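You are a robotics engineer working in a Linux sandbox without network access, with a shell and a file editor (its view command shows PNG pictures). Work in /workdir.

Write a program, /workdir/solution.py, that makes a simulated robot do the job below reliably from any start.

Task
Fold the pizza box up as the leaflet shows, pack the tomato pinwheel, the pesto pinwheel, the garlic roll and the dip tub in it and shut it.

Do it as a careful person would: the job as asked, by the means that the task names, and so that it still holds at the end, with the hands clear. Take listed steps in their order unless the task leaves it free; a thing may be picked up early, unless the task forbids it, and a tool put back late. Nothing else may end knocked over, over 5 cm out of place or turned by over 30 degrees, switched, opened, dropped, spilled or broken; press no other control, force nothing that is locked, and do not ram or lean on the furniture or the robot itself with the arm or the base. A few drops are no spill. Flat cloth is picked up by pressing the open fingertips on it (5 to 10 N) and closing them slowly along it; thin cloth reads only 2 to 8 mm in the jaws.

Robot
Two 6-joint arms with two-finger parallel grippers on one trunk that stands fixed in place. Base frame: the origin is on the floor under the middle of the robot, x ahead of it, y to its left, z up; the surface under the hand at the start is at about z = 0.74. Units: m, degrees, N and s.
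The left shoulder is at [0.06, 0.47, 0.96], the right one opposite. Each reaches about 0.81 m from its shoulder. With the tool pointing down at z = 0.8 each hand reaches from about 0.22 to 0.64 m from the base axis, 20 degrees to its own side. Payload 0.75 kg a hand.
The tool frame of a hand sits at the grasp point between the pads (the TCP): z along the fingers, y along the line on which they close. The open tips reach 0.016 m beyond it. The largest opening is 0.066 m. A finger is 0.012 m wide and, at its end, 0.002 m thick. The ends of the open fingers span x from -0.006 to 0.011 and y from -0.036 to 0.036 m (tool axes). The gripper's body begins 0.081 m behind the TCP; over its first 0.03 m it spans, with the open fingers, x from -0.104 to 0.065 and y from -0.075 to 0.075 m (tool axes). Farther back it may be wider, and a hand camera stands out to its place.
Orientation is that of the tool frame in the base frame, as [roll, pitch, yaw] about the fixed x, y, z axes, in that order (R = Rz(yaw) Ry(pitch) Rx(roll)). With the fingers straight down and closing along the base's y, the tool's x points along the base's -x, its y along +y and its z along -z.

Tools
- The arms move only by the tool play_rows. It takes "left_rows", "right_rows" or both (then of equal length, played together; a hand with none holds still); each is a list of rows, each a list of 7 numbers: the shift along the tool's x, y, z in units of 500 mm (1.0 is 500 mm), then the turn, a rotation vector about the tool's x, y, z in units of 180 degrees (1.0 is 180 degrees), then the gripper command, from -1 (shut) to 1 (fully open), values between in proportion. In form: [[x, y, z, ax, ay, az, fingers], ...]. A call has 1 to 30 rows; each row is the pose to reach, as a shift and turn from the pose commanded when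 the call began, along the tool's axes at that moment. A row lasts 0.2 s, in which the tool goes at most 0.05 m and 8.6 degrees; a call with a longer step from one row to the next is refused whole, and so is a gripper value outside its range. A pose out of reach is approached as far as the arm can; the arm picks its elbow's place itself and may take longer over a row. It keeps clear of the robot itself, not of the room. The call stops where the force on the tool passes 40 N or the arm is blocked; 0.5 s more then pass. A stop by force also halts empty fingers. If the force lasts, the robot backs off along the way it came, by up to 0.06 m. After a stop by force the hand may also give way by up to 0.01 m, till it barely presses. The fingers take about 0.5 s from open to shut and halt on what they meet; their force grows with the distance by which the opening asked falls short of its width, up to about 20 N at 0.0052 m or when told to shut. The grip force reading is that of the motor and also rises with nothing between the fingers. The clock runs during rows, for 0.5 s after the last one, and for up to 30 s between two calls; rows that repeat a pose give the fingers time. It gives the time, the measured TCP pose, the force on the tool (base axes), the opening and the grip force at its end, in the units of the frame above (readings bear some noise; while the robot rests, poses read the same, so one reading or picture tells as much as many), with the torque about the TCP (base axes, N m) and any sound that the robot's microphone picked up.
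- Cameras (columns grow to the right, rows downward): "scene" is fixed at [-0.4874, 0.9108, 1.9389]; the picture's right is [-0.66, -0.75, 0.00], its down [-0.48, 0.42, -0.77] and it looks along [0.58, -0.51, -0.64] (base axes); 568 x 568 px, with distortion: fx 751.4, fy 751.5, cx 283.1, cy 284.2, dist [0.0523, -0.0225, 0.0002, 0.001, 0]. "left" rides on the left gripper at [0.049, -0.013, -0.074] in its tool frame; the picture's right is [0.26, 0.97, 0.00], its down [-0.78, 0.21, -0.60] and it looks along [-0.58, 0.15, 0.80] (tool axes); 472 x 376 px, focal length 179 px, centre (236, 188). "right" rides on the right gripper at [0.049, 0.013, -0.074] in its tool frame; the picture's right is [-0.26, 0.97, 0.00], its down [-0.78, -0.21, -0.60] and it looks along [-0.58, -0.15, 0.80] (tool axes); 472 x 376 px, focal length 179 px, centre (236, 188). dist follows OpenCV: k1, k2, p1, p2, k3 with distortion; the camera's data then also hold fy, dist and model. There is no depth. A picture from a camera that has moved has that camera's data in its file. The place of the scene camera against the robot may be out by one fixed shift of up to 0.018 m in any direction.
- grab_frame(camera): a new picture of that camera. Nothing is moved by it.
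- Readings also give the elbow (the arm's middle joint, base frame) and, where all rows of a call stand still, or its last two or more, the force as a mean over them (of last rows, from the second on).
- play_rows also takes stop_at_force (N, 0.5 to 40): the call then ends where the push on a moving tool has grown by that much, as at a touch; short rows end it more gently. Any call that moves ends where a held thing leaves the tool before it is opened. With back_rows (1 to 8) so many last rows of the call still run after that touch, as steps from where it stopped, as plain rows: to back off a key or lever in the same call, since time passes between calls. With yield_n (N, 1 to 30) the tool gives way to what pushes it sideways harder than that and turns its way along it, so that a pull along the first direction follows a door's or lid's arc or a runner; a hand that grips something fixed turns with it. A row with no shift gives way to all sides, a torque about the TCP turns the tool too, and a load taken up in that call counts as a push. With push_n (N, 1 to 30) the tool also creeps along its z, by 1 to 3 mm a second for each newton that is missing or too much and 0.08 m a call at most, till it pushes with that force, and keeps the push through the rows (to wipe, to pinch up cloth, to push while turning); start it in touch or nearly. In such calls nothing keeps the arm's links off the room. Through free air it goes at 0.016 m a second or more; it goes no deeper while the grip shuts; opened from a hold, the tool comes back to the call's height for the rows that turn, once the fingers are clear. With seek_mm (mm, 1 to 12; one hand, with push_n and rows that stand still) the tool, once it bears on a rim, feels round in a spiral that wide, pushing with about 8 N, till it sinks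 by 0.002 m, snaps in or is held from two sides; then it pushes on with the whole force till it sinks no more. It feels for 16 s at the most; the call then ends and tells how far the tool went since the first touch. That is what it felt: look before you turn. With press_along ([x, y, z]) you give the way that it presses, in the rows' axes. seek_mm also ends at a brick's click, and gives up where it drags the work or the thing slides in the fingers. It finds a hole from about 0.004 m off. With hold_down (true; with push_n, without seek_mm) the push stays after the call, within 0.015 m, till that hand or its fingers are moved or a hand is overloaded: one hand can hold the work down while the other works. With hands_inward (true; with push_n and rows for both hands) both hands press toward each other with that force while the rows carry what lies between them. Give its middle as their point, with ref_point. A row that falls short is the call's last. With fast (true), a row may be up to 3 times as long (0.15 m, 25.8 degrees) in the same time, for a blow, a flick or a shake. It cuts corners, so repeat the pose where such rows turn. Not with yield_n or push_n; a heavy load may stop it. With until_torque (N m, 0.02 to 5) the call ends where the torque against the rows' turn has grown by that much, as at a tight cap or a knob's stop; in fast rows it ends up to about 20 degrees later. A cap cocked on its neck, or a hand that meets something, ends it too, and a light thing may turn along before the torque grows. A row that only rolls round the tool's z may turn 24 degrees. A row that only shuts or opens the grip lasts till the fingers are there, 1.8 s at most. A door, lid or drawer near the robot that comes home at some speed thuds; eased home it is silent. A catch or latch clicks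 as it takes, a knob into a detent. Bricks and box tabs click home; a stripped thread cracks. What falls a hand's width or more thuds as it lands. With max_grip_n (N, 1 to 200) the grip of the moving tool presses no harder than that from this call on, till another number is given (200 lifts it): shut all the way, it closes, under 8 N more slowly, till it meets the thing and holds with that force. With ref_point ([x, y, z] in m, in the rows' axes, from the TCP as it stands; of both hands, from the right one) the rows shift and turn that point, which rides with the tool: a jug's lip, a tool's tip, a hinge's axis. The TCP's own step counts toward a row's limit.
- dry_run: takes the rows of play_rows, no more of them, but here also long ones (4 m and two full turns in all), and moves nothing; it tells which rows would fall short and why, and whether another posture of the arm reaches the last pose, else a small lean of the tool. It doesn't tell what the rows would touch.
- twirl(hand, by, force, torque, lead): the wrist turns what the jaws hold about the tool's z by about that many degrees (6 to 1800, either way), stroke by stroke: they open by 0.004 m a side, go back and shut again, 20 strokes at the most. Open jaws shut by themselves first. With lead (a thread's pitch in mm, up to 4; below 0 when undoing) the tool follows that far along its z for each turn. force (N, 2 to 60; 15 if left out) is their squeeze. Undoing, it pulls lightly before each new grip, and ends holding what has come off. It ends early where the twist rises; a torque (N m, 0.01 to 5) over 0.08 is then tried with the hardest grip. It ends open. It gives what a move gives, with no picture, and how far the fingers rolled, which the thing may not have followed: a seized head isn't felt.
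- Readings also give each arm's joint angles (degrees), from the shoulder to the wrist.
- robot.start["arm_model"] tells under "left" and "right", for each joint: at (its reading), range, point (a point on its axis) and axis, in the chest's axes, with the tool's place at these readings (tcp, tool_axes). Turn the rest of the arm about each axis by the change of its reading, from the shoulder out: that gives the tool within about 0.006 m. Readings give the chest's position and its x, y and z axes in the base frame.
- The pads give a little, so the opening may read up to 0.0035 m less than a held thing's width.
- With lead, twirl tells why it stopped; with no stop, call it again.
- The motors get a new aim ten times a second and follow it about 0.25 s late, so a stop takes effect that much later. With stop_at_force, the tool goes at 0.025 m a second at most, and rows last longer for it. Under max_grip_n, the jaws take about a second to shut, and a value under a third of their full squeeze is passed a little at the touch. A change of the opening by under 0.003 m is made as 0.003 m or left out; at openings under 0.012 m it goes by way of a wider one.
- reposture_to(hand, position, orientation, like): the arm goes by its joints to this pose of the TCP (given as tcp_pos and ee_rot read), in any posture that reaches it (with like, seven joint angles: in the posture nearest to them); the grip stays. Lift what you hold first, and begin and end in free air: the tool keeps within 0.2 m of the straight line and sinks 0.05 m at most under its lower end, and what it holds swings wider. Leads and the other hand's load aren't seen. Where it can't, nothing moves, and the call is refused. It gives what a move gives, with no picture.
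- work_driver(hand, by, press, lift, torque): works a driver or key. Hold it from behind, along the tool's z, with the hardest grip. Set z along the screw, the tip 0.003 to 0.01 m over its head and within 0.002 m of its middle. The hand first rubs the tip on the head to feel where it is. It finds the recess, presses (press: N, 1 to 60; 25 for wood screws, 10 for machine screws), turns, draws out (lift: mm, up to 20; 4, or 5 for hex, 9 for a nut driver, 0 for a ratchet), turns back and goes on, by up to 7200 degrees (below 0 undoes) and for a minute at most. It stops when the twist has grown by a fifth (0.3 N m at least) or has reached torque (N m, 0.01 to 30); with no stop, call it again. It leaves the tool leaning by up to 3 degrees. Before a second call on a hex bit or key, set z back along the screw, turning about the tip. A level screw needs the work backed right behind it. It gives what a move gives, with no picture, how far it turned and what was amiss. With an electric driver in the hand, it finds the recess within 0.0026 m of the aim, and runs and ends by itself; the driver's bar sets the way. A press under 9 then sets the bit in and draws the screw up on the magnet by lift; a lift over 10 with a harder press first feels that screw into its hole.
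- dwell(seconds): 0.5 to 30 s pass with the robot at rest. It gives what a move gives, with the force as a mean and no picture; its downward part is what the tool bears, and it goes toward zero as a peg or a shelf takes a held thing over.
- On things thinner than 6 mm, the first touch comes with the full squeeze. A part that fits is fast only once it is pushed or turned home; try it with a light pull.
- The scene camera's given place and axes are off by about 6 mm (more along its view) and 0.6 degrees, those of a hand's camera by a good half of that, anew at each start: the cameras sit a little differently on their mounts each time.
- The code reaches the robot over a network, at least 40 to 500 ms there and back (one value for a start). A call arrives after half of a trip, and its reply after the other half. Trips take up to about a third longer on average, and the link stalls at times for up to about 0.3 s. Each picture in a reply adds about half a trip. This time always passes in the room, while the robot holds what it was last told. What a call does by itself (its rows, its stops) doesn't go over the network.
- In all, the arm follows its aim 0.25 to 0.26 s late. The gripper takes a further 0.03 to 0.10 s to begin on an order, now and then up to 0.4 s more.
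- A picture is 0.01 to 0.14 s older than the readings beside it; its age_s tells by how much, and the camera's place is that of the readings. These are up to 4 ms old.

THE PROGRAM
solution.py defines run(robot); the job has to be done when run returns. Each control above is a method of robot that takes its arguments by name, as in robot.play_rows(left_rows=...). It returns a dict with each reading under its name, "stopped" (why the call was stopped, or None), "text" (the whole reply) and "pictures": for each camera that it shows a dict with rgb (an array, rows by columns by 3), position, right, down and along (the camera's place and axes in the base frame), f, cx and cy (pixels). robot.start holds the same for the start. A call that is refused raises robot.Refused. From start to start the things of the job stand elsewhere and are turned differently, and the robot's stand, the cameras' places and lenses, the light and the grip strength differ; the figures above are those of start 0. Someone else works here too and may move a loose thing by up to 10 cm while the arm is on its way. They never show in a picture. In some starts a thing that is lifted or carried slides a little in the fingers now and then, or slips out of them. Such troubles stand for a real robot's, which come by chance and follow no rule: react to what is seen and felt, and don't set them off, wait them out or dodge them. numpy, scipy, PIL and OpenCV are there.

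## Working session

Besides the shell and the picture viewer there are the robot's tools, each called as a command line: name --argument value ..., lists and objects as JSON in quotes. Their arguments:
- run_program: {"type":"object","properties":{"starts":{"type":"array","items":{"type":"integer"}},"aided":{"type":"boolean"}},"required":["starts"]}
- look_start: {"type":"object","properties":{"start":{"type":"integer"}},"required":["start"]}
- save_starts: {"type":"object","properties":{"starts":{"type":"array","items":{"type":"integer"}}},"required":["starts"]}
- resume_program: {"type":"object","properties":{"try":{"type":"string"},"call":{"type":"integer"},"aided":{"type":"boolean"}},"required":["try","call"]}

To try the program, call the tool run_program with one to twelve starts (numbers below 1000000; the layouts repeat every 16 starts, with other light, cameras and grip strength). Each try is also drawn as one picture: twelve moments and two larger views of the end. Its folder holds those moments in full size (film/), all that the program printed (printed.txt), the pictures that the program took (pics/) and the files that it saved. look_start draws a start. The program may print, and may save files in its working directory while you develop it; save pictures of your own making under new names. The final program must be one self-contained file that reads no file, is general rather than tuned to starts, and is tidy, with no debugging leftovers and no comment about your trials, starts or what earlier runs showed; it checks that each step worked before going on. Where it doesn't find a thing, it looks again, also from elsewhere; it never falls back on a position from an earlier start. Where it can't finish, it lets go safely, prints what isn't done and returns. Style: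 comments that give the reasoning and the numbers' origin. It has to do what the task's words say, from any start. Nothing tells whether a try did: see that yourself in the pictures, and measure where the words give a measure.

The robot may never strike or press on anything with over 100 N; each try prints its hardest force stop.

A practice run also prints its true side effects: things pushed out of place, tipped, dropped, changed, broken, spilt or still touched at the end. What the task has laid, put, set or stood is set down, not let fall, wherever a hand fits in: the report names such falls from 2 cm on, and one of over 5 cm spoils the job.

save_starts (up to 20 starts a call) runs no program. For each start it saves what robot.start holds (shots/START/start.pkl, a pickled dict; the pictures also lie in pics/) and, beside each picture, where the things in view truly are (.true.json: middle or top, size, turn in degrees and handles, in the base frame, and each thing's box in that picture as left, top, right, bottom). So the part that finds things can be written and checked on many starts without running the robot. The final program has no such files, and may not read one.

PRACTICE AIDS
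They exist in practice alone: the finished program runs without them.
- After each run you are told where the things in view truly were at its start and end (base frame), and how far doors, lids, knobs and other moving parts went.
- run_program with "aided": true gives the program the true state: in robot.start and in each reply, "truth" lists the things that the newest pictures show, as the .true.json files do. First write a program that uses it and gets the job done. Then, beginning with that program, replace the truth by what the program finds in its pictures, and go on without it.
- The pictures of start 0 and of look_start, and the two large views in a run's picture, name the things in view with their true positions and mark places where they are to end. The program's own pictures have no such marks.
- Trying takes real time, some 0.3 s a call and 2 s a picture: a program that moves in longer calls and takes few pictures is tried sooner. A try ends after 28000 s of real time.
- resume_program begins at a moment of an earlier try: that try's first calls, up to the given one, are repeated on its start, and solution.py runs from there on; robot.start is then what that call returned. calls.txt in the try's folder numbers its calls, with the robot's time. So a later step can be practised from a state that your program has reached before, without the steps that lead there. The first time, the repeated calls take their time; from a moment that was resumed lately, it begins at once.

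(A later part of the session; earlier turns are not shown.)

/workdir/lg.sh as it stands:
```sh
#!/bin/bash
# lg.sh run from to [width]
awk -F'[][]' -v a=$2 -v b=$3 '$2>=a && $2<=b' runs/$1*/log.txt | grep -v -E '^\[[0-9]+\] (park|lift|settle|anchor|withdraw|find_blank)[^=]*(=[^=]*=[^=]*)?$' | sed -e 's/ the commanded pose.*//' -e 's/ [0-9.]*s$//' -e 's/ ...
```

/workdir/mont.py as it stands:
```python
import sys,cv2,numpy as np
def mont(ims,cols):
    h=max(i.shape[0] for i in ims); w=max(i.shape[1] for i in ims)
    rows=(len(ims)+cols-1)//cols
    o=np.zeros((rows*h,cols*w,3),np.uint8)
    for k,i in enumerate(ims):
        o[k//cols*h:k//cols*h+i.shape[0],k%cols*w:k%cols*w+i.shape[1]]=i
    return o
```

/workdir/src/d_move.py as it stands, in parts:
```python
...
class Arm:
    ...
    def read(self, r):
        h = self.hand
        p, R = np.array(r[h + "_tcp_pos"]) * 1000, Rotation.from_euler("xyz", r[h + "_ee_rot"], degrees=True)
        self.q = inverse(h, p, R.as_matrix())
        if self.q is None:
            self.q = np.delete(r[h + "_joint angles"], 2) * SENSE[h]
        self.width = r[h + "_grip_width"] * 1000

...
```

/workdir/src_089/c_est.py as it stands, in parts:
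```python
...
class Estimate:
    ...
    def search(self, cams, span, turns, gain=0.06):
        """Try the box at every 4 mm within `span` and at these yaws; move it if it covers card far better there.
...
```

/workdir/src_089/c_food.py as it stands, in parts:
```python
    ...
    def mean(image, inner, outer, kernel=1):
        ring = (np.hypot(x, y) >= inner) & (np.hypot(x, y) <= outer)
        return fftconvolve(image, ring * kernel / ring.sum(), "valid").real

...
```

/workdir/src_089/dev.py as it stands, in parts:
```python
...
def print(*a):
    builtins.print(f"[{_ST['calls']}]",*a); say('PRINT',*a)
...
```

```bash
cd /workdir && ./lg.sh 097_start3000 316 415 150; cat lf.sh
```

```text
[316] == done raising the front wall t 711.0 front=40 far=88 ffe=85 fbe=93 near=74 nfe=82 nbe=93
[317] carry<lock_front r7 w=1.8 F=13 pizza=[384,-81,742,16] 
[318] upright<lock_front r3 w=1.8 F=11  
[321]    survey est [385.4 -83.9  15. ] err [ 1.4 -2.9 -1. ] 
[322] crease_top<lock_front l5 w=66.0 F=8  
[323] crease_top<lock_front l30 w=65.8 F=11 front=76 ffe=89 
[324] crease_top<lock_front l14 w=65.8 F=17 near=84 nfe=114 front=91 top=72 inner=12 ffe=111 
[325] roll_front<lock_front l8 w=46.7 F=10 near=90 nfe=93 top=93 inner=26 ffe=92 
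[326] roll_front<lock_front l4 w=31.0 F=14 pizza=[387,-85,741,16] nfe=90 front=88 top=96 inner=50 
[327] seat_tabs<lock_front l10 w=8.8 F=17 top=70 inner=110 
[327] PRINT locking the front wall: FUZZ seat_tabs<lock_front 10/10
[329] withdraw l14 w=28.8 F=5 pizza=[384,-80,741,15] near=79 nfe=83 front=51 top=51 inner=57 ffe=88 
[331] withdraw r14 w=22.2 F=4 far=78 ffe=84 
[337]    survey est [384.5 -87.3  14.7] err [ 2.5 -5.3 -0.3] top=57/50 inner=27/56 far=92/78 near=74/78 nfe=80/83
[338] pinch<grip_far r25 w=38.0 F=11  
[341]    survey est [384.6 -87.4  14.7] err [ 2.6 -5.4 -0.3] top=58/50 inner=28/56 far=92/78 near=74/78 nfe=80/83
[342] pinch<grip_far r12 w=1.8 F=8 far=91 ffe=88 
[343] carry<lock_front r2 w=1.8 F=12  
[344] upright<lock_front r3 w=1.8 F=18  
[347]    survey est [385.2 -86.7  15. ] err [ 2.2 -5.7 -1. ] top=60/50 inner=30/56 ffe=84/87 near=74/78 nfe=80/83
[348] prop_front<lock_front l22 w=65.8 F=7  
[349] prop_front<lock_front l17 w=66.0 F=15 nfe=114 front=90 top=40 inner=49 
[350] roll_front<lock_front l13 w=49.0 F=29 pizza=[386,-84,741,15] near=83 nfe=103 top=26 inner=76 far=89 ffe=112 
[351] roll_front<lock_front l5 w=51.0 F=19 near=78 nfe=82 front=60 top=43 inner=58 ffe=88 
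[352] roll_front<lock_front l6 w=48.5 F=26 nfe=85 front=64 top=19 inner=83 
[353] roll_front<lock_front l4 w=45.0 F=11 nfe=96 front=74 top=2 inner=100 
[354] seat_tabs<lock_front l10 w=44.5 F=23 near=90 nfe=88 front=70 top=18 inner=103 
[355] seat_tabs<lock_front l8 w=44.5 F=14 front=59 top=15 
[356] seat_tabs<lock_front l7 w=44.5 F=18 nfe=94 front=65 ffe=94 
[357] seat_tabs<lock_front l9 w=44.5 F=22 nfe=88 front=70 top=18 ffe=88 
[358] seat_tabs<lock_front l9 w=44.7 F=13 near=86 nfe=85 front=56 top=14 
[359] seat_tabs<lock_front l9 w=44.5 F=18 near=92 nfe=101 front=70 top=18 far=91 ffe=100 
[360] seat_tabs<lock_front l9 w=44.5 F=21 nfe=93 ffe=89 
[361] seat_tabs<lock_front l8 w=44.7 F=14 near=87 nfe=86 front=59 top=15 
[362] seat_tabs<lock_front l7 w=44.5 F=18 near=90 nfe=95 front=65 top=18 ffe=93 
[363] seat_tabs<lock_front l9 w=44.5 F=22 nfe=88 front=69 ffe=88 
[364] seat_tabs<lock_front l9 w=44.7 F=9 near=85 nfe=84 front=58 top=13 
[365] seat_tabs<lock_front l9 w=44.5 F=17 near=91 nfe=98 front=68 top=19 ffe=97 
[366] seat_tabs<lock_front l9 w=44.5 F=8 nfe=91 ffe=88 
[367] seat_tabs<lock_front l9 w=44.7 F=10 near=85 nfe=84 front=55 top=13 
[368] seat_tabs<lock_front l10 w=44.7 F=21 near=92 nfe=103 front=71 top=18 ffe=101 
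[369] seat_tabs<lock_front l13 w=44.5 F=1 pizza=[378,-72,751,16] nfe=88 back=5 front=64 ffe=88 !! stopped in row 13 (left hand): the arm was blocked;
[369] PRINT locking the front wall: stopped in row 13 (left hand): the arm was blocked;
[371] withdraw l14 w=64.0 F=5 near=76 nfe=83 front=52 top=23 inner=58 
[373] withdraw r13 w=21.5 F=6 pizza=[377,-73,742,16] back=-0 far=77 ffe=84 
[378]    survey est [379.5 -78.5  15. ] err [ 2.5 -5.5 -1. ] front=48/51 top=55/23 inner=25/58 far=90/77
[379] pinch<grip_far r25 w=37.7 F=8  
[382]    survey est [379.6 -78.6  14.9] err [ 2.6 -5.6 -1.1] front=47/51 top=55/23 inner=25/58 far=90/77
[383] pinch<grip_far r12 w=1.8 F=9 far=89 ffe=87 
[384] carry<lock_front r3 w=1.8 F=11 pizza=[381,-78,741,15] 
[385] upright<lock_front r3 w=1.8 F=10  
[388]    survey est [384.5 -84.9  14.7] err [ 2.5 -5.9 -0.3] front=47/51 top=54/23 inner=25/58 ffe=84/87
[389] prop_front<lock_front l22 w=64.0 F=7  
[390] prop_front<lock_front l17 w=64.3 F=13 nfe=102 front=90 inner=53 ffe=90 
[391] roll_front<lock_front l13 w=49.3 F=30 pizza=[385,-84,741,15] nfe=99 top=12 inner=79 ffe=114 
[392] roll_front<lock_front l5 w=51.7 F=12 near=80 nfe=88 front=81 top=30 inner=70 ffe=89 
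[393] roll_front<lock_front l6 w=46.0 F=12 near=87 front=85 top=48 inner=83 
[394] roll_front<lock_front l4 w=31.0 F=15 front=88 top=58 inner=90 
[395] seat_tabs<lock_front l10 w=8.5 F=18 top=67 inner=113 
[396] seat_tabs<lock_front l8 w=10.7 F=17 top=58 inner=119 
[397] seat_tabs<lock_front l7 w=8.3 F=20 top=72 inner=108 
[398] seat_tabs<lock_front l6 w=8.5 F=10 pizza=[383,-79,745,15] 
[399] seat_tabs<lock_front l9 w=12.7 F=17 top=58 inner=118 
[400] seat_tabs<lock_front l9 w=8.8 F=16 top=74 inner=106 
[401] seat_tabs<lock_front l6 w=8.8 F=12  
[402] seat_tabs<lock_front l8 w=9.7 F=20 top=62 inner=117 
[403] seat_tabs<lock_front l7 w=8.5 F=16 top=71 inner=109 
[404] seat_tabs<lock_front l6 w=8.5 F=15 top=68 inner=112 
[405] seat_tabs<lock_front l9 w=12.3 F=19 top=59 inner=117 
[406] seat_tabs<lock_front l9 w=9.0 F=17 top=71 inner=109 
[407] seat_tabs<lock_front l6 w=8.8 F=18 top=69 
[408] seat_tabs<lock_front l9 w=14.0 F=18 top=58 inner=116 
[409] seat_tabs<lock_front l10 w=9.2 F=17 top=71 inner=109 
[410] seat_tabs<lock_front l13 w=30.2 F=4 near=76 nfe=82 front=52 top=34 inner=69 
[413]    survey est [384.5 -85.3  14.5] err [ 2.5 -5.3 -0.5] ffe=84/88
[413] PRINT locking the front wall: the front wall has sprung back
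[415] withdraw r13 w=22.2 F=5 pizza=[380,-83,741,15] far=77 ffe=84 
#!/bin/bash
./lg.sh $1 0 900 150 | grep -E 'crease_top|prop_front|roll_front|seat_tabs|PRINT|done|withdraw l|front=[0-9]*/' | sed -e 's/<lock_front//; s/<roll_front//; s/pizza=[^ ]* //; s/!! stopped.*/!!/; s/!! None.*\] //; s/survey est.*\]//' | cut -c1-100 | head -${2:-50}
```

```bash
cd /workdir && cat > t32.py <<'E'
import glob,re,sys,collections,numpy as np
np.set_printoptions(precision=1,suppress=True,linewidth=200)
def stats(pats):
    D=collections.OrderedDict(); bad=[]
    for d in sorted(sum((glob.glob(f'runs/{p}*') for p in pats),[])):
        cur=[]
        for l in open(d+'/log.txt'):
            m=re.search(r'^\[(\d+)\].*survey est .*? err \[(.*?)\](.*)',l)
            if m:
                e=np.array(m[2].split(),float); cur.append(e)
                ang=[(a,int(b),int(c)) for a,b,c in re.findall(r'(\w+)=(-?\d+)/(-?\d+)',m[3]) if abs(int(b)-int(c))>14]
                if np.hypot(*e[:2])>7.5 or ang: bad.append((d[5:],int(m[1]),e,ang))
            m=re.search(r'== done (.*) t ',l)
            if m: D.setdefault(m[1],[]).extend(cur); cur=[]
    return D,bad
A,ba=stats(sys.argv[1].split(',')); B,bb=stats(sys.argv[2].split(','))
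for k in A:
    if A[k] and B.get(k):
        a,b=np.array(A[k]),np.array(B[k]); print(f'{k:30}',len(a),np.sqrt((a**2).mean(0)),abs(a).max(0),'|',len(b),np.sqrt((b**2).mean(0)),abs(b).max(0))
if len(sys.argv)>3:
    for x in bb: print(*x)
E
python3 t32.py 078 090 1 | cut -c1-150
```

```text
the far side                   38 [2.6 1.5 0.4] [8.  3.4 1.5] | 28 [5.1 2.7 0.6] [11.9  5.   1.3]
the near side                  28 [2.7 1.7 0.4] [6.5 3.2 1.3] | 20 [5.2 3.2 0.5] [11.4  5.9  1.2]
the near back ear              14 [2.  1.8 0.4] [5.  2.8 0.8] | 10 [4.5 3.3 0.5] [6.3 6.2 0.9]
the far back ear               7 [1.9 2.  0.6] [4.  3.5 1.3] | 5 [4.5 4.4 1. ] [5.9 7.1 1.8]
the near front ear             14 [2.1 2.7 0.3] [4.3 5.  0.5] | 10 [5.  3.1 0.5] [7.1 5.3 1. ]
the far front ear              7 [2.2 1.7 0.3] [4.6 2.5 0.7] | 5 [4.5 3.2 0.6] [6.3 5.  1.2]
raising the front wall         14 [2.2 2.1 0.5] [5.4 5.  1.3] | 10 [4.3 4.4 0.5] [5.8 9.9 1. ]
locking the front wall         12 [1.9 2.3 0.3] [3.6 5.6 0.7] | 10 [5.2 3.2 0.5] [6.6 6.  0.8]
floating the lid               18 [1.4 1.6 0.2] [2.4 3.7 0.7] | 17 [4.4 3.4 0.6] [7.3 5.5 1.1]
the near wing                  12 [1.7 1.7 0.4] [2.6 3.6 0.7] | 10 [4.6 3.8 0.6] [6.5 6.1 1. ]
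the far wing                   18 [1.7 1.7 0.4] [2.7 3.4 0.8] | 15 [4.4 3.4 0.6] [7.1 5.9 1. ]
the flap                       12 [1.5 1.8 0.3] [2.6 3.6 0.7] | 10 [4.3 3.4 0.6] [6.  5.7 1. ]
packing the tomato pinwheel    6 [1.4 1.9 0.3] [2.2 3.6 0.4] | 5 [4.4 3.6 0.6] [5.9 5.8 0.9]
packing the pesto pinwheel     6 [1.4 1.9 0.3] [2.3 3.5 0.4] | 5 [4.5 3.5 0.5] [5.8 5.7 0.9]
packing the garlic roll        6 [1.4 1.7 0.3] [2.3 3.4 0.5] | 5 [4.3 3.5 0.5] [5.8 5.6 0.9]
packing the dip tub            6 [1.4 1.9 0.3] [2.4 4.2 0.5] | 5 [4.2 3.8 0.5] [5.8 5.6 0.8]
shutting the lid               42 [2.  1.9 0.4] [5.  4.5 0.9] | 35 [4.5 3.8 0.5] [7.9 8.1 1.1]
090_start1202 70 [ 8.1 -1.7 -0.4] []
090_start1202 81 [11.9 -2.3 -1.3] []
090_start1202 85 [11.4 -2.5 -1.2] []
090_start1202 91 [ 6.9 -3.6 -0.1] []
090_start1202 201 [ 4.6 -1.8 -0.8] [('near', 72, 89)]
090_start1202 217 [ 7.3 -3.7 -0.9] []
090_start1202 226 [ 6.7 -3.6 -0.9] []
090_start1202 259 [ 7.1 -2.5 -0.7] []
090_start1209 215 [ 6.6 -2.7 -0.3] [('near', 72, 89)]
090_start1209 371 [ 7.9 -8.1 -0.1] []
090_start1211 70 [ 6.  -4.7 -0.2] []
090_start1211 81 [ 6.9 -4.2  0.1] []
090_start1211 92 [ 6.5 -4.6 -0.4] []
090_start1211 96 [ 6.5 -4.7 -0.3] []
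090_start1211 102 [ 5.3 -5.9  0.2] []
090_start1211 120 [ 5.9 -5.7  0. ] []
090_start1211 124 [ 6.1 -5.4  0.1] []
090_start1211 130 [ 5.  -6.2 -0.8] []
090_start1211 142 [ 4.8 -7.1  0.1] []
090_start1211 157 [ 5.7 -5.3 -0.3] []
090_start1211 171 [ 6.1 -5.  -0.5] []
090_start1211 182 [ 5.5 -9.9 -0. ] []
090_start1211 191 [ 4.5 -6.2 -0.1] [('nfe', 73, 90)]
090_start1211 197 [ 6.  -6.  -0.1] [('nfe', 72, 90)]
090_start1211 216 [ 6.5 -5.2 -0. ] [('nfe', 72, 90)]
090_start1211 226 [ 6.4 -5.1 -0.2] []
090_start1211 232 [ 6.9 -5.  -0.1] []
090_start1211 241 [ 6.5 -5.5 -1. ] []
090_start1211 245 [ 6.5 -5.4 -0.9] []
090_start1211 260 [ 6.2 -6.1 -0.4] []
090_start1211 265 [ 6.  -5.9 -0.4] []
090_start1211 306 [ 6.  -5.7 -0.9] []
090_start1211 311 [ 5.9 -5.8 -0.9] []
090_start1211 325 [ 5.8 -5.7 -0.9] []
090_start1211 339 [ 5.8 -5.6 -0.9] []
090_start1211 353 [ 5.8 -5.6 -0.8] []
090_start1211 369 [ 5.8 -5.6 -0.8] []
090_start1211 376 [ 6.  -4.7 -0.4] []
090_start1211 382 [ 6.8 -4.8 -0.3] []
090_start1211 395 [ 6.  -4.9 -0.1] []
090_start1211 405 [ 4.9 -6.9 -0.1] []
090_start2004 214 [3.4 1.2 0.8] [('near', 70, 89)]
```

```bash
cd /workdir && grep -H "found" runs/07[8]*/log.txt runs/08*/log.txt runs/09[07]*/log.txt | grep err | sed 's/log.txt:\[[0-9]*\] *found//' | cut -c1-100; for r in 090_start1211 090_start1202 097_start3006; do grep survey runs/$r/log.txt | head -12 | cut -c1-110; done
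```

```text
runs/078_start1100/ est [437.2 -10.2  -9.9] err [ 1.2 -0.2  0.1]  [-0.6 -0.2 -0.1  1.6 -0.4 -1.1  0.
runs/078_start1101/ est [417.7 -17.1   8.4] err [ 1.7 -0.1  0.4]  [-0.2  0.1 -0.1  0.8 -0.5  5.4  0.
runs/078_start1102/ est [422.8 -40.7  20.7] err [-2.2  1.3 -0.3]  [-0.5  0.2 -0.1  2.1  1.4  0.2  0.
runs/078_start1104/ est [476.8  -9.2  22.3] err [-0.2 -2.2  0.3]  [-0.1  0.1 -0.2 -0.4  0.2  4.3  0.
runs/078_start1105/ est [444.3 -34.8  -9.9] err [-0.7  3.2  0.1]  [-0.2  0.4 -0.5  2.1  2.3  1.2  0.
runs/078_start1106/ est [412.4 -41.7   9. ] err [ 3.4 -0.7  0. ]  [ -0.9  -0.3   0.1   1.   -2.5   2
runs/078_start1107/ est [410.5  -0.2 -29.2] err [-1.5  1.8 -0.2]  [ 0.4  0.1  0.2 -0.3  0.6 -0.1 -0.
runs/080_start1103/ est [454.5 -55.7  -7.1] err [-7.5  3.3  0.9]  [  0.5   0.1  -0.    0.    3.1  -2
runs/080_start2004/ est [477.7 -55.5  18.7] err [1.7 4.5 0.7]  [-0.1  0.2 -0.1  2.5  1.  -0.8  0.  -
runs/082_start1103/ est [454.5 -55.7  -7.1] err [-7.5  3.3  0.9]  [  0.5   0.1   0.   -0.    3.1  -1
runs/084_start1210/ est [407.8 -53.7  17.3] err [-4.2 -1.7 -0.7]  [-2.   0.1 -0.4  3.9 -0.3  3.5  0.
runs/089_start1209/ est [397.6 -38.8 -14.1] err [ 3.6  1.2 -0.1]  [  0.8   0.3  -0.1  -1.6  -0.    0
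runs/090_start1202/ est [414.7 -42.8   8.7] err [ 5.7 -1.8 -0.3]  [ -0.8  -0.1   0.    1.1  -2.5   3
runs/090_start1209/ est [397.6 -38.8 -14.2] err [ 3.6  1.2 -0.2]  [  0.8   0.3  -0.1  -1.7  -0.    0
runs/090_start1210/ est [407.4 -53.9  17.3] err [-4.6 -1.9 -0.7]  [-2.1  0.2 -0.4  3.9 -0.3  3.6  0.
runs/090_start1211/ est [503.9 -16.5 -12.7] err [ 4.9 -4.5  0.3]  [ 0.8 -0.1 -0.2 -3.4 -1.3  0.5  0.
runs/090_start2004/ est [477.6 -55.7  18.7] err [1.6 4.3 0.7]  [-0.1  0.2 -0.1  2.5  1.  -0.9  0.  -
runs/097_start1103/ est [454.8 -55.6  -7.2] err [-7.2  3.4  0.8]  [  0.5   0.1   0.   -0.    3.1  -1
runs/097_start3000/ est [452.7 -50.8 -30.9] err [ 2.7 -5.8 -0.9]  [-0.4  0.2  0.  -0.4 -2.3  1.4 -0.
runs/097_start3001/ est [398.2 -39.1 -14.2] err [ 4.2  0.9 -0.2]  [ 0.9  0.3 -0.1 -1.6  0.1  0.2 -0.
runs/097_start3002/ est [407.2 -54.3  17.5] err [-4.8 -2.3 -0.5]  [-1.9  0.2 -0.3  3.9 -0.3  3.   0.
runs/097_start3003/ est [502.6 -17.7 -12.7] err [ 3.6 -5.7  0.3]  [ 0.6 -0.2 -0.5 -3.5 -1.3  0.1  0.
runs/097_start3004/ est [437.2 -10.2 -10. ] err [ 1.2 -0.2 -0. ]  [-0.8 -0.2 -0.2  1.6 -0.4 -0.3  0.
runs/097_start3005/ est [417.4 -17.1   8.3] err [ 1.4 -0.1  0.3]  [-0.3 -0.   0.   0.8 -0.5  5.4  0.
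runs/097_start3006/ est [422.6 -40.6  20.7] err [-2.4  1.4 -0.3]  [-0.4  0.3 -0.1  2.2  1.4 -0.9  0.
[52]    survey est [503.8 -17.  -12.7] err [ 4.8 -5.   0.3]  0.7s
[59]    survey est [377.2 -30.9   0.7] err [ 5.2 -3.9 -0.3]  1.1s
[64]    survey est [377.3 -30.8   0.7] err [ 5.3 -3.8 -0.3]  0.7s
[70]    survey est [359.  -27.7   5.8] err [ 6.  -4.7 -0.2]  0.8s
[81]    survey est [352.9 -28.2   6.1] err [ 6.9 -4.2  0.1] back=0/4 nbe=0/4 0.7s
[92]    survey est [347.5 -28.6   8.6] err [ 6.5 -4.6 -0.4]  1.1s
[96]    survey est [347.5 -28.7   8.7] err [ 6.5 -4.7 -0.3]  1.0s
[102]    survey est [419.3 -33.9   8.2] err [ 5.3 -5.9  0.2]  1.0s
[111]    survey est [427.2 -28.4   9.6] err [ 5.2 -4.4 -0.4]  0.7s
[120]    survey est [426.9 -27.7  10. ] err [ 5.9 -5.7  0. ] nfe=0/-6 nbe=0/-6 0.6s
[124]    survey est [427.1 -27.4  10.1] err [ 6.1 -5.4  0.1] nfe=0/-6 nbe=0/-6 0.6s
[130]    survey est [395.  -40.2   3.2] err [ 5.  -6.2 -0.8] nfe=0/-6 nbe=0/-6 0.6s
[53]    survey est [414.7 -43.    8.8] err [ 5.7 -2.  -0.2]  0.8s
[59]    survey est [355.9 -32.2   8.7] err [ 5.9 -2.2 -0.3]  0.7s
[70]    survey est [352.1 -31.7   8.6] err [ 8.1 -1.7 -0.4] back=0/3 nbe=0/3 0.7s
[81]    survey est [351.9 -31.3   9.7] err [11.9 -2.3 -1.3] far=82/76 1.1s
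[85]    survey est [351.4 -31.5   9.8] err [11.4 -2.5 -1.2] far=81/76 0.9s
[91]    survey est [418.9 -32.6   7.9] err [ 6.9 -3.6 -0.1]  0.8s
[100]    survey est [426.2 -29.6   8.5] err [ 6.2 -3.6 -0.5] far=79/76 1.0s
[110]    survey est [426.3 -27.9   9.1] err [ 6.3 -2.9  0.1] near=74/78 nfe=0/-7 nbe=0/-7 0.9s
[114]    survey est [426.3 -27.7   9.1] err [ 6.3 -2.7  0.1] near=71/78 nfe=0/-7 nbe=0/-7 0.7s
[120]    survey est [394.8 -39.4   3. ] err [ 5.8 -2.4  0. ] near=70/78 nfe=0/-7 nbe=0/-7 0.6s
[132]    survey est [394.9 -39.3   3. ] err [ 5.9 -4.3 -0. ] near=70/77 nfe=0/-7 nbe=89/93 0.7s
[147]    survey est [396.1 -35.3   9.8] err [ 7.1 -2.3 -0.2] far=82/76 near=70/77 nfe=0/-7 nbe=89/93 0.8s
[75]    survey est [422.4 -41.5  20.8] err [-2.6  0.5 -0.2]  0.9s
[81]    survey est [357.4 -32.9  14.4] err [-2.6  0.1  0.4]  1.1s
[86]    survey est [357.4 -33.   14.4] err [-2.6  0.   0.4]  0.9s
[96]    survey est [356.5 -33.   14.3] err [-3.5  0.   0.3]  1.1s
[101]    survey est [356.6 -33.   14.3] err [-3.4  0.   0.3]  0.8s
[107]    survey est [353.1 -25.9   9.9] err [-2.9  0.1 -0.1]  0.7s
[118]    survey est [347.8 -32.2  10.7] err [-0.2 -5.2 -0.3] back=0/3 nbe=0/3 0.8s
[129]    survey est [343.8 -28.7  11.8] err [-2.2 -0.7 -0.2]  1.2s
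[139]    survey est [343.  -28.5  12. ] err [-3.  -0.5  0. ]  1.1s
[143]    survey est [343.5 -28.7  11.8] err [-2.5 -0.7 -0.2]  1.1s
[149]    survey est [419.1 -34.7   7.9] err [-2.9 -0.7 -0.1]  0.8s
[158]    survey est [425.8 -31.1  10. ] err [-2.2 -1.1  0. ]  0.8s
```

```bash
cd /workdir && python3 - <<'E'
s=open('t32.py').read()
s=s.replace("        cur=[]\n        for l","        cur=[]; base=np.median([np.array(x.split(),float) for x in re.findall(r'survey est .*? err \\[(.*?)\\]',open(d+'/log.txt').read())] or [np.zeros(3)],0)\n        for l").replace("e=np.array(m[2].split(),float);","e=np.array(m[2].split(),float)-base;").replace(">7.5",">5").replace(">14",">19")
open('t32.py','w').write(s)
E
python3 t32.py 078 090 | cut -c1-150;  python3 t32.py 078 097 1 | grep start | grep -v -E "start1103|start3001|start3004|start3000" | cut -c1-150
```

```text
the far side                   38 [1.7 0.7 0.4] [8.1 1.3 1.6] | 28 [1.5 0.9 0.3] [5.8 1.7 0.8]
the near side                  28 [1.6 0.5 0.4] [6.6 1.3 1.4] | 20 [1.5 0.6 0.3] [5.3 1.3 0.7]
the near back ear              14 [0.7 0.5 0.3] [1.1 1.  0.6] | 10 [0.6 0.5 0.4] [1.  1.  0.6]
the far back ear               7 [0.5 1.1 0.6] [0.7 1.8 1.1] | 5 [0.9 1.9 1. ] [1.2 2.5 1.4]
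the near front ear             14 [0.7 2.1 0.3] [1.4 4.7 0.6] | 10 [0.9 0.5 0.3] [1.7 0.8 0.5]
the far front ear              7 [0.6 1.2 0.3] [0.9 1.8 0.5] | 5 [1.  0.8 0.4] [2.1 1.3 0.8]
raising the front wall         14 [1.1 2.  0.4] [2.  3.8 1.1] | 10 [1.  2.2 0.4] [1.6 4.7 0.6]
locking the front wall         12 [1.4 2.2 0.4] [3.7 5.9 0.6] | 10 [1.6 1.1 0.4] [2.6 1.6 0.6]
floating the lid               18 [0.4 0.5 0.2] [0.9 1.1 0.5] | 17 [0.9 0.5 0.3] [2.3 0.9 0.7]
the near wing                  12 [0.6 0.3 0.3] [1.  0.7 0.6] | 10 [0.8 0.6 0.3] [1.5 0.9 0.6]
the far wing                   18 [0.7 0.5 0.4] [1.1 1.1 0.6] | 15 [0.9 0.8 0.3] [1.9 1.6 0.6]
the flap                       12 [0.6 0.6 0.3] [1.1 1.  0.5] | 10 [0.8 0.5 0.3] [2.  0.7 0.6]
packing the tomato pinwheel    6 [0.5 0.5 0.1] [1.  0.8 0.2] | 5 [0.5 0.5 0.3] [1.1 0.7 0.6]
packing the pesto pinwheel     6 [0.5 0.4 0.1] [1.1 0.8 0.2] | 5 [1.  0.5 0.3] [2.  0.8 0.6]
packing the garlic roll        6 [0.6 0.4 0.2] [1.  0.6 0.3] | 5 [0.5 0.5 0.3] [1.  0.8 0.6]
packing the dip tub            6 [0.6 0.6 0.2] [1.  1.3 0.3] | 5 [0.7 1.  0.2] [1.1 2.1 0.5]
shutting the lid               42 [1.  1.3 0.4] [3.4 5.7 0.9] | 35 [1.2 1.6 0.3] [3.7 6.9 0.7]
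097_start3003 433 [0.4 0.2 0.1] [('flap', 30, 54)]
097_start3003 438 [0.4 0.1 0.1] [('flap', 30, 54)]
097_start3003 445 [-0.3  0.3 -0.5] [('flap', 31, 54)]
097_start3006 118 [ 3.3 -5.1 -0.2] []
097_start3006 445 [ -5.5 -23.3   0.1] [('flap', 101, 66)]
097_start3006 450 [ -5.6 -22.7   0.1] [('flap', 101, 66)]
097_start3006 464 [ -5.6 -22.7   0.1] [('flap', 102, 66)]
097_start3006 486 [ -4.4 -19.4  -0.1] [('flap', 101, 66)]
097_start3006 500 [ -5.  -18.5   0. ] [('flap', 101, 66)]
097_start3006 520 [ -3.3 -13.5  -0.1] [('flap', 101, 66)]
097_start3006 534 [ -3.6 -12.9   0. ] [('flap', 100, 66)]
097_start3006 548 [-0.7 -0.3 -0.5] [('flap', 100, 66)]
097_start3006 563 [-0.6 -0.4 -0.4] [('flap', 100, 66)]
097_start3006 570 [-0.3  0.5  0.1] [('flap', 100, 66)]
097_start3006 576 [-1.3  0.4  0.1] [('flap', 99, 66)]
097_start3006 581 [-0.8 -0.4  0.2] [('flap', 100, 66)]
097_start3006 589 [-0.8  0.4  0.6] [('flap', 100, 66)]
```

```bash
cd /workdir && ./lg.sh 097_start3006 425 452 170; python3 pv.py 097_start3006 443 444 445; cat pv.py
```

```text
[425] lid_flap r16 w=65.9 F=6  
[428]    survey est [424.5  52.2 -14.1] err [-3.5 -0.8 -0.1] fw=92/97
[429] get_under<lid_flap r12 w=65.9 F=6  
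[430] pin<lid_flap l7 w=0.0 F=9  
[431] pin<lid_flap l9 w=0.0 F=15 pizza=[428,54,755,-14] flap=11 
[432] crease<lid_flap l15 w=0.0 F=19 r15 w=65.9 F=8 flap=90 
[433] settle<crease r2 w=65.9 F=8 flap=95 
[434] crease<lid_flap l9 w=0.0 F=20 r9 w=65.9 F=9 flap=120 
[436] PRINT the flap: FUZZ settle<crease<lid_flap 2/2
[438] withdraw l13 w=20.0 F=4 pizza=[432,80,741,-14] flap=66 
[445]    survey est [423.   56.6 -14. ] err [ -9.  -23.4  -0. ] flap=101/66 fw=92/97
[445] == done the flap t 977.4 front=89 top=87 inner=92 back=8 flap=66 far=90 ffe=90 fbe=91 fw=97 near=89 nfe=90 nbe=92 nw=97
[450]    survey est [422.9  57.2 -14. ] err [ -9.1 -22.8  -0. ] flap=101/66 fw=92/97
[451] seek_food<pack l12 w=65.7 F=8  
[452]    food tomato pinwheel [375. 230. 752.] err [-4.  1.]
"pv.py RUN call... : the program's pictures at these calls"
import sys,pickle,glob,cv2,numpy as np
from mont import mont
L={e['call']:e for e in pickle.load(open(glob.glob(f'runs/{sys.argv[1]}*')[0]+'/log.pkl','rb'))}
ims=[]
for c in map(int,sys.argv[2:]):
    e=L[c]
    if 'jpg' not in e: print(c,'no picture'); continue
    im=cv2.imdecode(e['jpg'],1)[...,::-1].copy()
    if im.shape[0]>500: im=cv2.resize(im[60:360,150:527],(472,376))
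    cv2.putText(im,str(c),(5,20),0,0.7,(0,255,255),2); ims.append(im)
cv2.imwrite('v/pv.png',mont(ims,min(3,len(ims))))
```

View /workdir/v/pv.png

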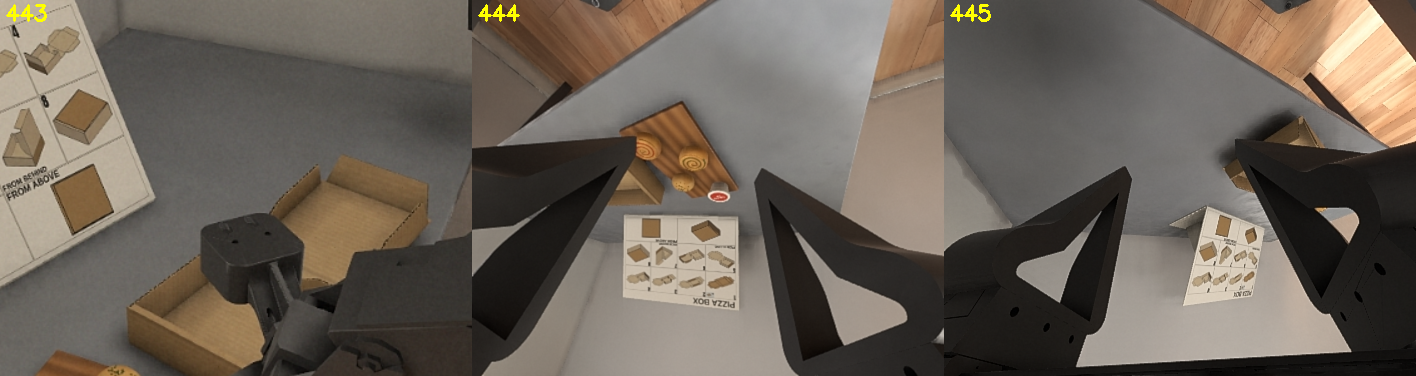

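```bash
cd /workdir && cat t24.py; cat t25.py | head -40
```

```text
from lib import *
import re,multiprocessing as mp
def scores(est,cams,options):
    sc=np.zeros((len(options),len(cams)))
    for k,option in enumerate(options):
        panels = fold({**est.angles(), **option}, *est.box())
        outlines = [RIMS[name] @ R.T + t for name, (R, t) in panels.items()]
        for j,cam in enumerate(cams):
            covered = np.zeros(cam.card.shape, np.uint8)
            for P in outlines: cv2.fillPoly(covered, [np.clip(cam.project(P) * 4, -40000, 40000).astype(np.int32)], 1, shift=2)
            at=next(iter(option)); R, t = est.panels()[at]; pixel = norm(R @ RIMS[at].mean(0) + t - cam.p) / cam.f[0]
            rim = np.ones((2 * round(2.5 / pixel) + 1,) * 2)
            sc[k,j]=pixel ** 2 * (np.sum(cam.card[cv2.dilate(covered, rim) > 0] > 0)- np.sum(cam.card[cv2.erode(covered, rim) > 0] < 0))
    return sc
def one(r):
    lines=[(int(m[1]),m[2]) for l in open(rundir(r)+'/log.txt') if (m:=re.match(r'\[(\d+)\] (.*)',l))]
    out={}
    for own in (False,True):
        for c,est,cams,T in surveys(r,own):
            if len(cams)<3: continue
            cams=cams[:3]; prev=[l for k,l in lines if k<c and not l.startswith((' ','OFFSET','=='))]; nxt=[l for k,l in lines if k>=c and l.startswith('== done')]
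            if not prev or not nxt and 'seat_tabs' not in prev[-1]: continue
            p=prev[-1]; title=nxt[0][8:].split(' t ')[0] if nxt else ''; A=est.angles()
            if p.startswith('seat_tabs'):
                kind='front_stands'; O=[dict(zip(FRONT,s)) for s in [(89.5,85,94),(42, 0, 0), (52, 30, 10), (52, 55, 25), (52, 45, 50), (52, 32, 70)]]; good=[o['front']>80 for o in O]
            elif p.startswith(('lift<crease','park<lid_flap')) and 'crease' in ' '.join(prev[-4:]) or p.startswith('raise_front') and len(prev)>2 and prev[-2].startswith('raise_front'):
                n={'the far side':'far','the near side':'near','raising the front wall':'front'}.get(title,title[4:]); kind=n
                if n not in NAMES: continue
                O=[{n:a} for a in (A[n],*range(0,101,10))]; least={'far':62,'near':62,'front':25,'flap':37}.get(n,79); good=[o[n]>=least for o in O]
                if n in T and T[n]['now']<least: continue
            elif p.startswith(('tuck','lift<shut','shut')) and A['lid']>50 and T['lid']['now']>88:
                kind='shut:'+p.split()[0]; st=((88,91),(85,80),(88,68),(52,52),(52,25),(30,5),(8,0),(12,60),(12,110)); O=[{'back':b,'lid':l} for b,l in st]; good=[b+l>174 for b,l in st]; est.expect('flap',88,1)
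            elif p.startswith('raise_lid') and T['back']['now']>70 and T['lid']['now']<25:
                kind='lid up'; st=((90,10),(88,91),(85,80),(88,68),(52,52),(52,25),(30,5),(8,0),(12,60),(12,110)); O=[{'back':b,'lid':l} for b,l in st]; good=[k==0 for k in range(len(st))]
            else: continue
            S=scores(est,cams,O); s=S.sum(1); s[0]+=500; good=np.array(good)
            w=np.flatnonzero(~good)[s[~good].argmax()]; g=np.flatnonzero(good)[s[good].argmax()]
            out.setdefault((kind,r,c),[]).append((s[g]-s[w],np.round(S[g]-S[w])))
    return out
if __name__=='__main__':
    R=[d.split('/')[-1] for p in sys.argv[1:] for d in sorted(glob.glob(f'runs/{p}*'))]
    D={}
    for o in mp.Pool(4).map(one,R): D.update(o)
    pickle.dump(D,open('t24.pkl','wb'))
    for kind in sorted({k[0] for k in D}):
        K=[k for k in D if k[0]==kind and len(D[k])==2]
        for j in (0,1): print(kind,len(K),'own' if j else 'old',np.sort([D[k][j][0] for k in K]).round()[[0,1,2,3,len(K)//2]] if len(K)>3 else [D[k][j][0] for k in K],'worst',(w:=min(K,key=lambda k:D[k][j][0]))[1:],D[w][j][1])
from lib import *
import re,multiprocessing as mp
def scores(est,cams,options):
    sc=np.zeros((len(options),len(cams)))
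    for k,option in enumerate(options):
        panels = fold({**est.angles(), **option}, *est.box())
        outlines = [RIMS[name] @ R.T + t for name, (R, t) in panels.items()]
        for j,cam in enumerate(cams):
            covered = np.zeros(cam.card.shape, np.uint8)
            for P in outlines: cv2.fillPoly(covered, [np.clip(cam.project(P) * 4, -40000, 40000).astype(np.int32)], 1, shift=2)
            at=next(iter(option)); R, t = est.panels()[at]; pixel = norm(R @ RIMS[at].mean(0) + t - cam.p) / cam.f[0]
            rim = np.ones((2 * round(2.5 / pixel) + 1,) * 2)
            sc[k,j]=pixel ** 2 * (np.sum(cam.card[cv2.dilate(covered, rim) > 0] > 0)- np.sum(cam.card[cv2.erode(covered, rim) > 0] < 0))
    return sc
ORIG=Camera.hide_fingers
def ALT(self,tips,R,gap):
    m=np.zeros(self.card.shape,np.uint8)
    for side in (1, -1):
        corners = self.project((FINGER + Y * gap / 2) * vec(1, side, 1) @ R.T + tips)
        cv2.fillConvexPoly(m, cv2.convexHull(corners.astype(np.int32)), 1)
    self.card[(m > 0) & ((self.card < 0) | (self.light < 62))] = 0
def one(r):
    lines=[(int(m[1]),m[2]) for l in open(rundir(r)+'/log.txt') if (m:=re.match(r'\[(\d+)\] (.*)',l))]
    out={}
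    for own in (False,True):
        Camera.hide_fingers=ALT if own else ORIG
        for c,est,cams,T in surveys(r,True):
            if len(cams)<3: continue
            cams=cams[:3]; prev=[l for k,l in lines if k<c and not l.startswith((' ','OFFSET','=='))]; nxt=[l for k,l in lines if k>=c and l.startswith('== done')]
            if not prev or not nxt and 'seat_tabs' not in prev[-1]: continue
            p=prev[-1]; title=nxt[0][8:].split(' t ')[0] if nxt else ''; A=est.angles()
            if p.startswith('seat_tabs'):
                kind='front_stands'; O=[dict(zip(FRONT,s)) for s in [(89.5,85,94),(42, 0, 0), (52, 30, 10), (52, 55, 25), (52, 45, 50), (52, 32, 70)]]; good=[o['front']>80 for o in O]
            elif p.startswith(('lift<crease','park<lid_flap')) and 'crease' in ' '.join(prev[-4:]) or p.startswith('raise_front') and len(prev)>2 and prev[-2].startswith('raise_front'):
                n={'the far side':'far','the near side':'near','raising the front wall':'front'}.get(title,title[4:]); kind=n
                if n not in NAMES: continue
                O=[{n:a} for a in (A[n],*range(0,101,10))]; least={'far':62,'near':62,'front':25,'flap':37}.get(n,79); good=[o[n]>=least for o in O]
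                if n in T and T[n]['now']<least: continue
            elif p.startswith(('tuck','lift<shut','shut')) and A['lid']>50 and T['lid']['now']>88:
                kind='shut:'+p.split()[0]; st=((88,91),(85,80),(88,68),(52,52),(52,25),(30,5),(8,0),(12,60),(12,110)); O=[{'back':b,'lid':l} for b,l in st]; good=[b+l>174 for b,l in st]; est.expect('flap',88,1)
```

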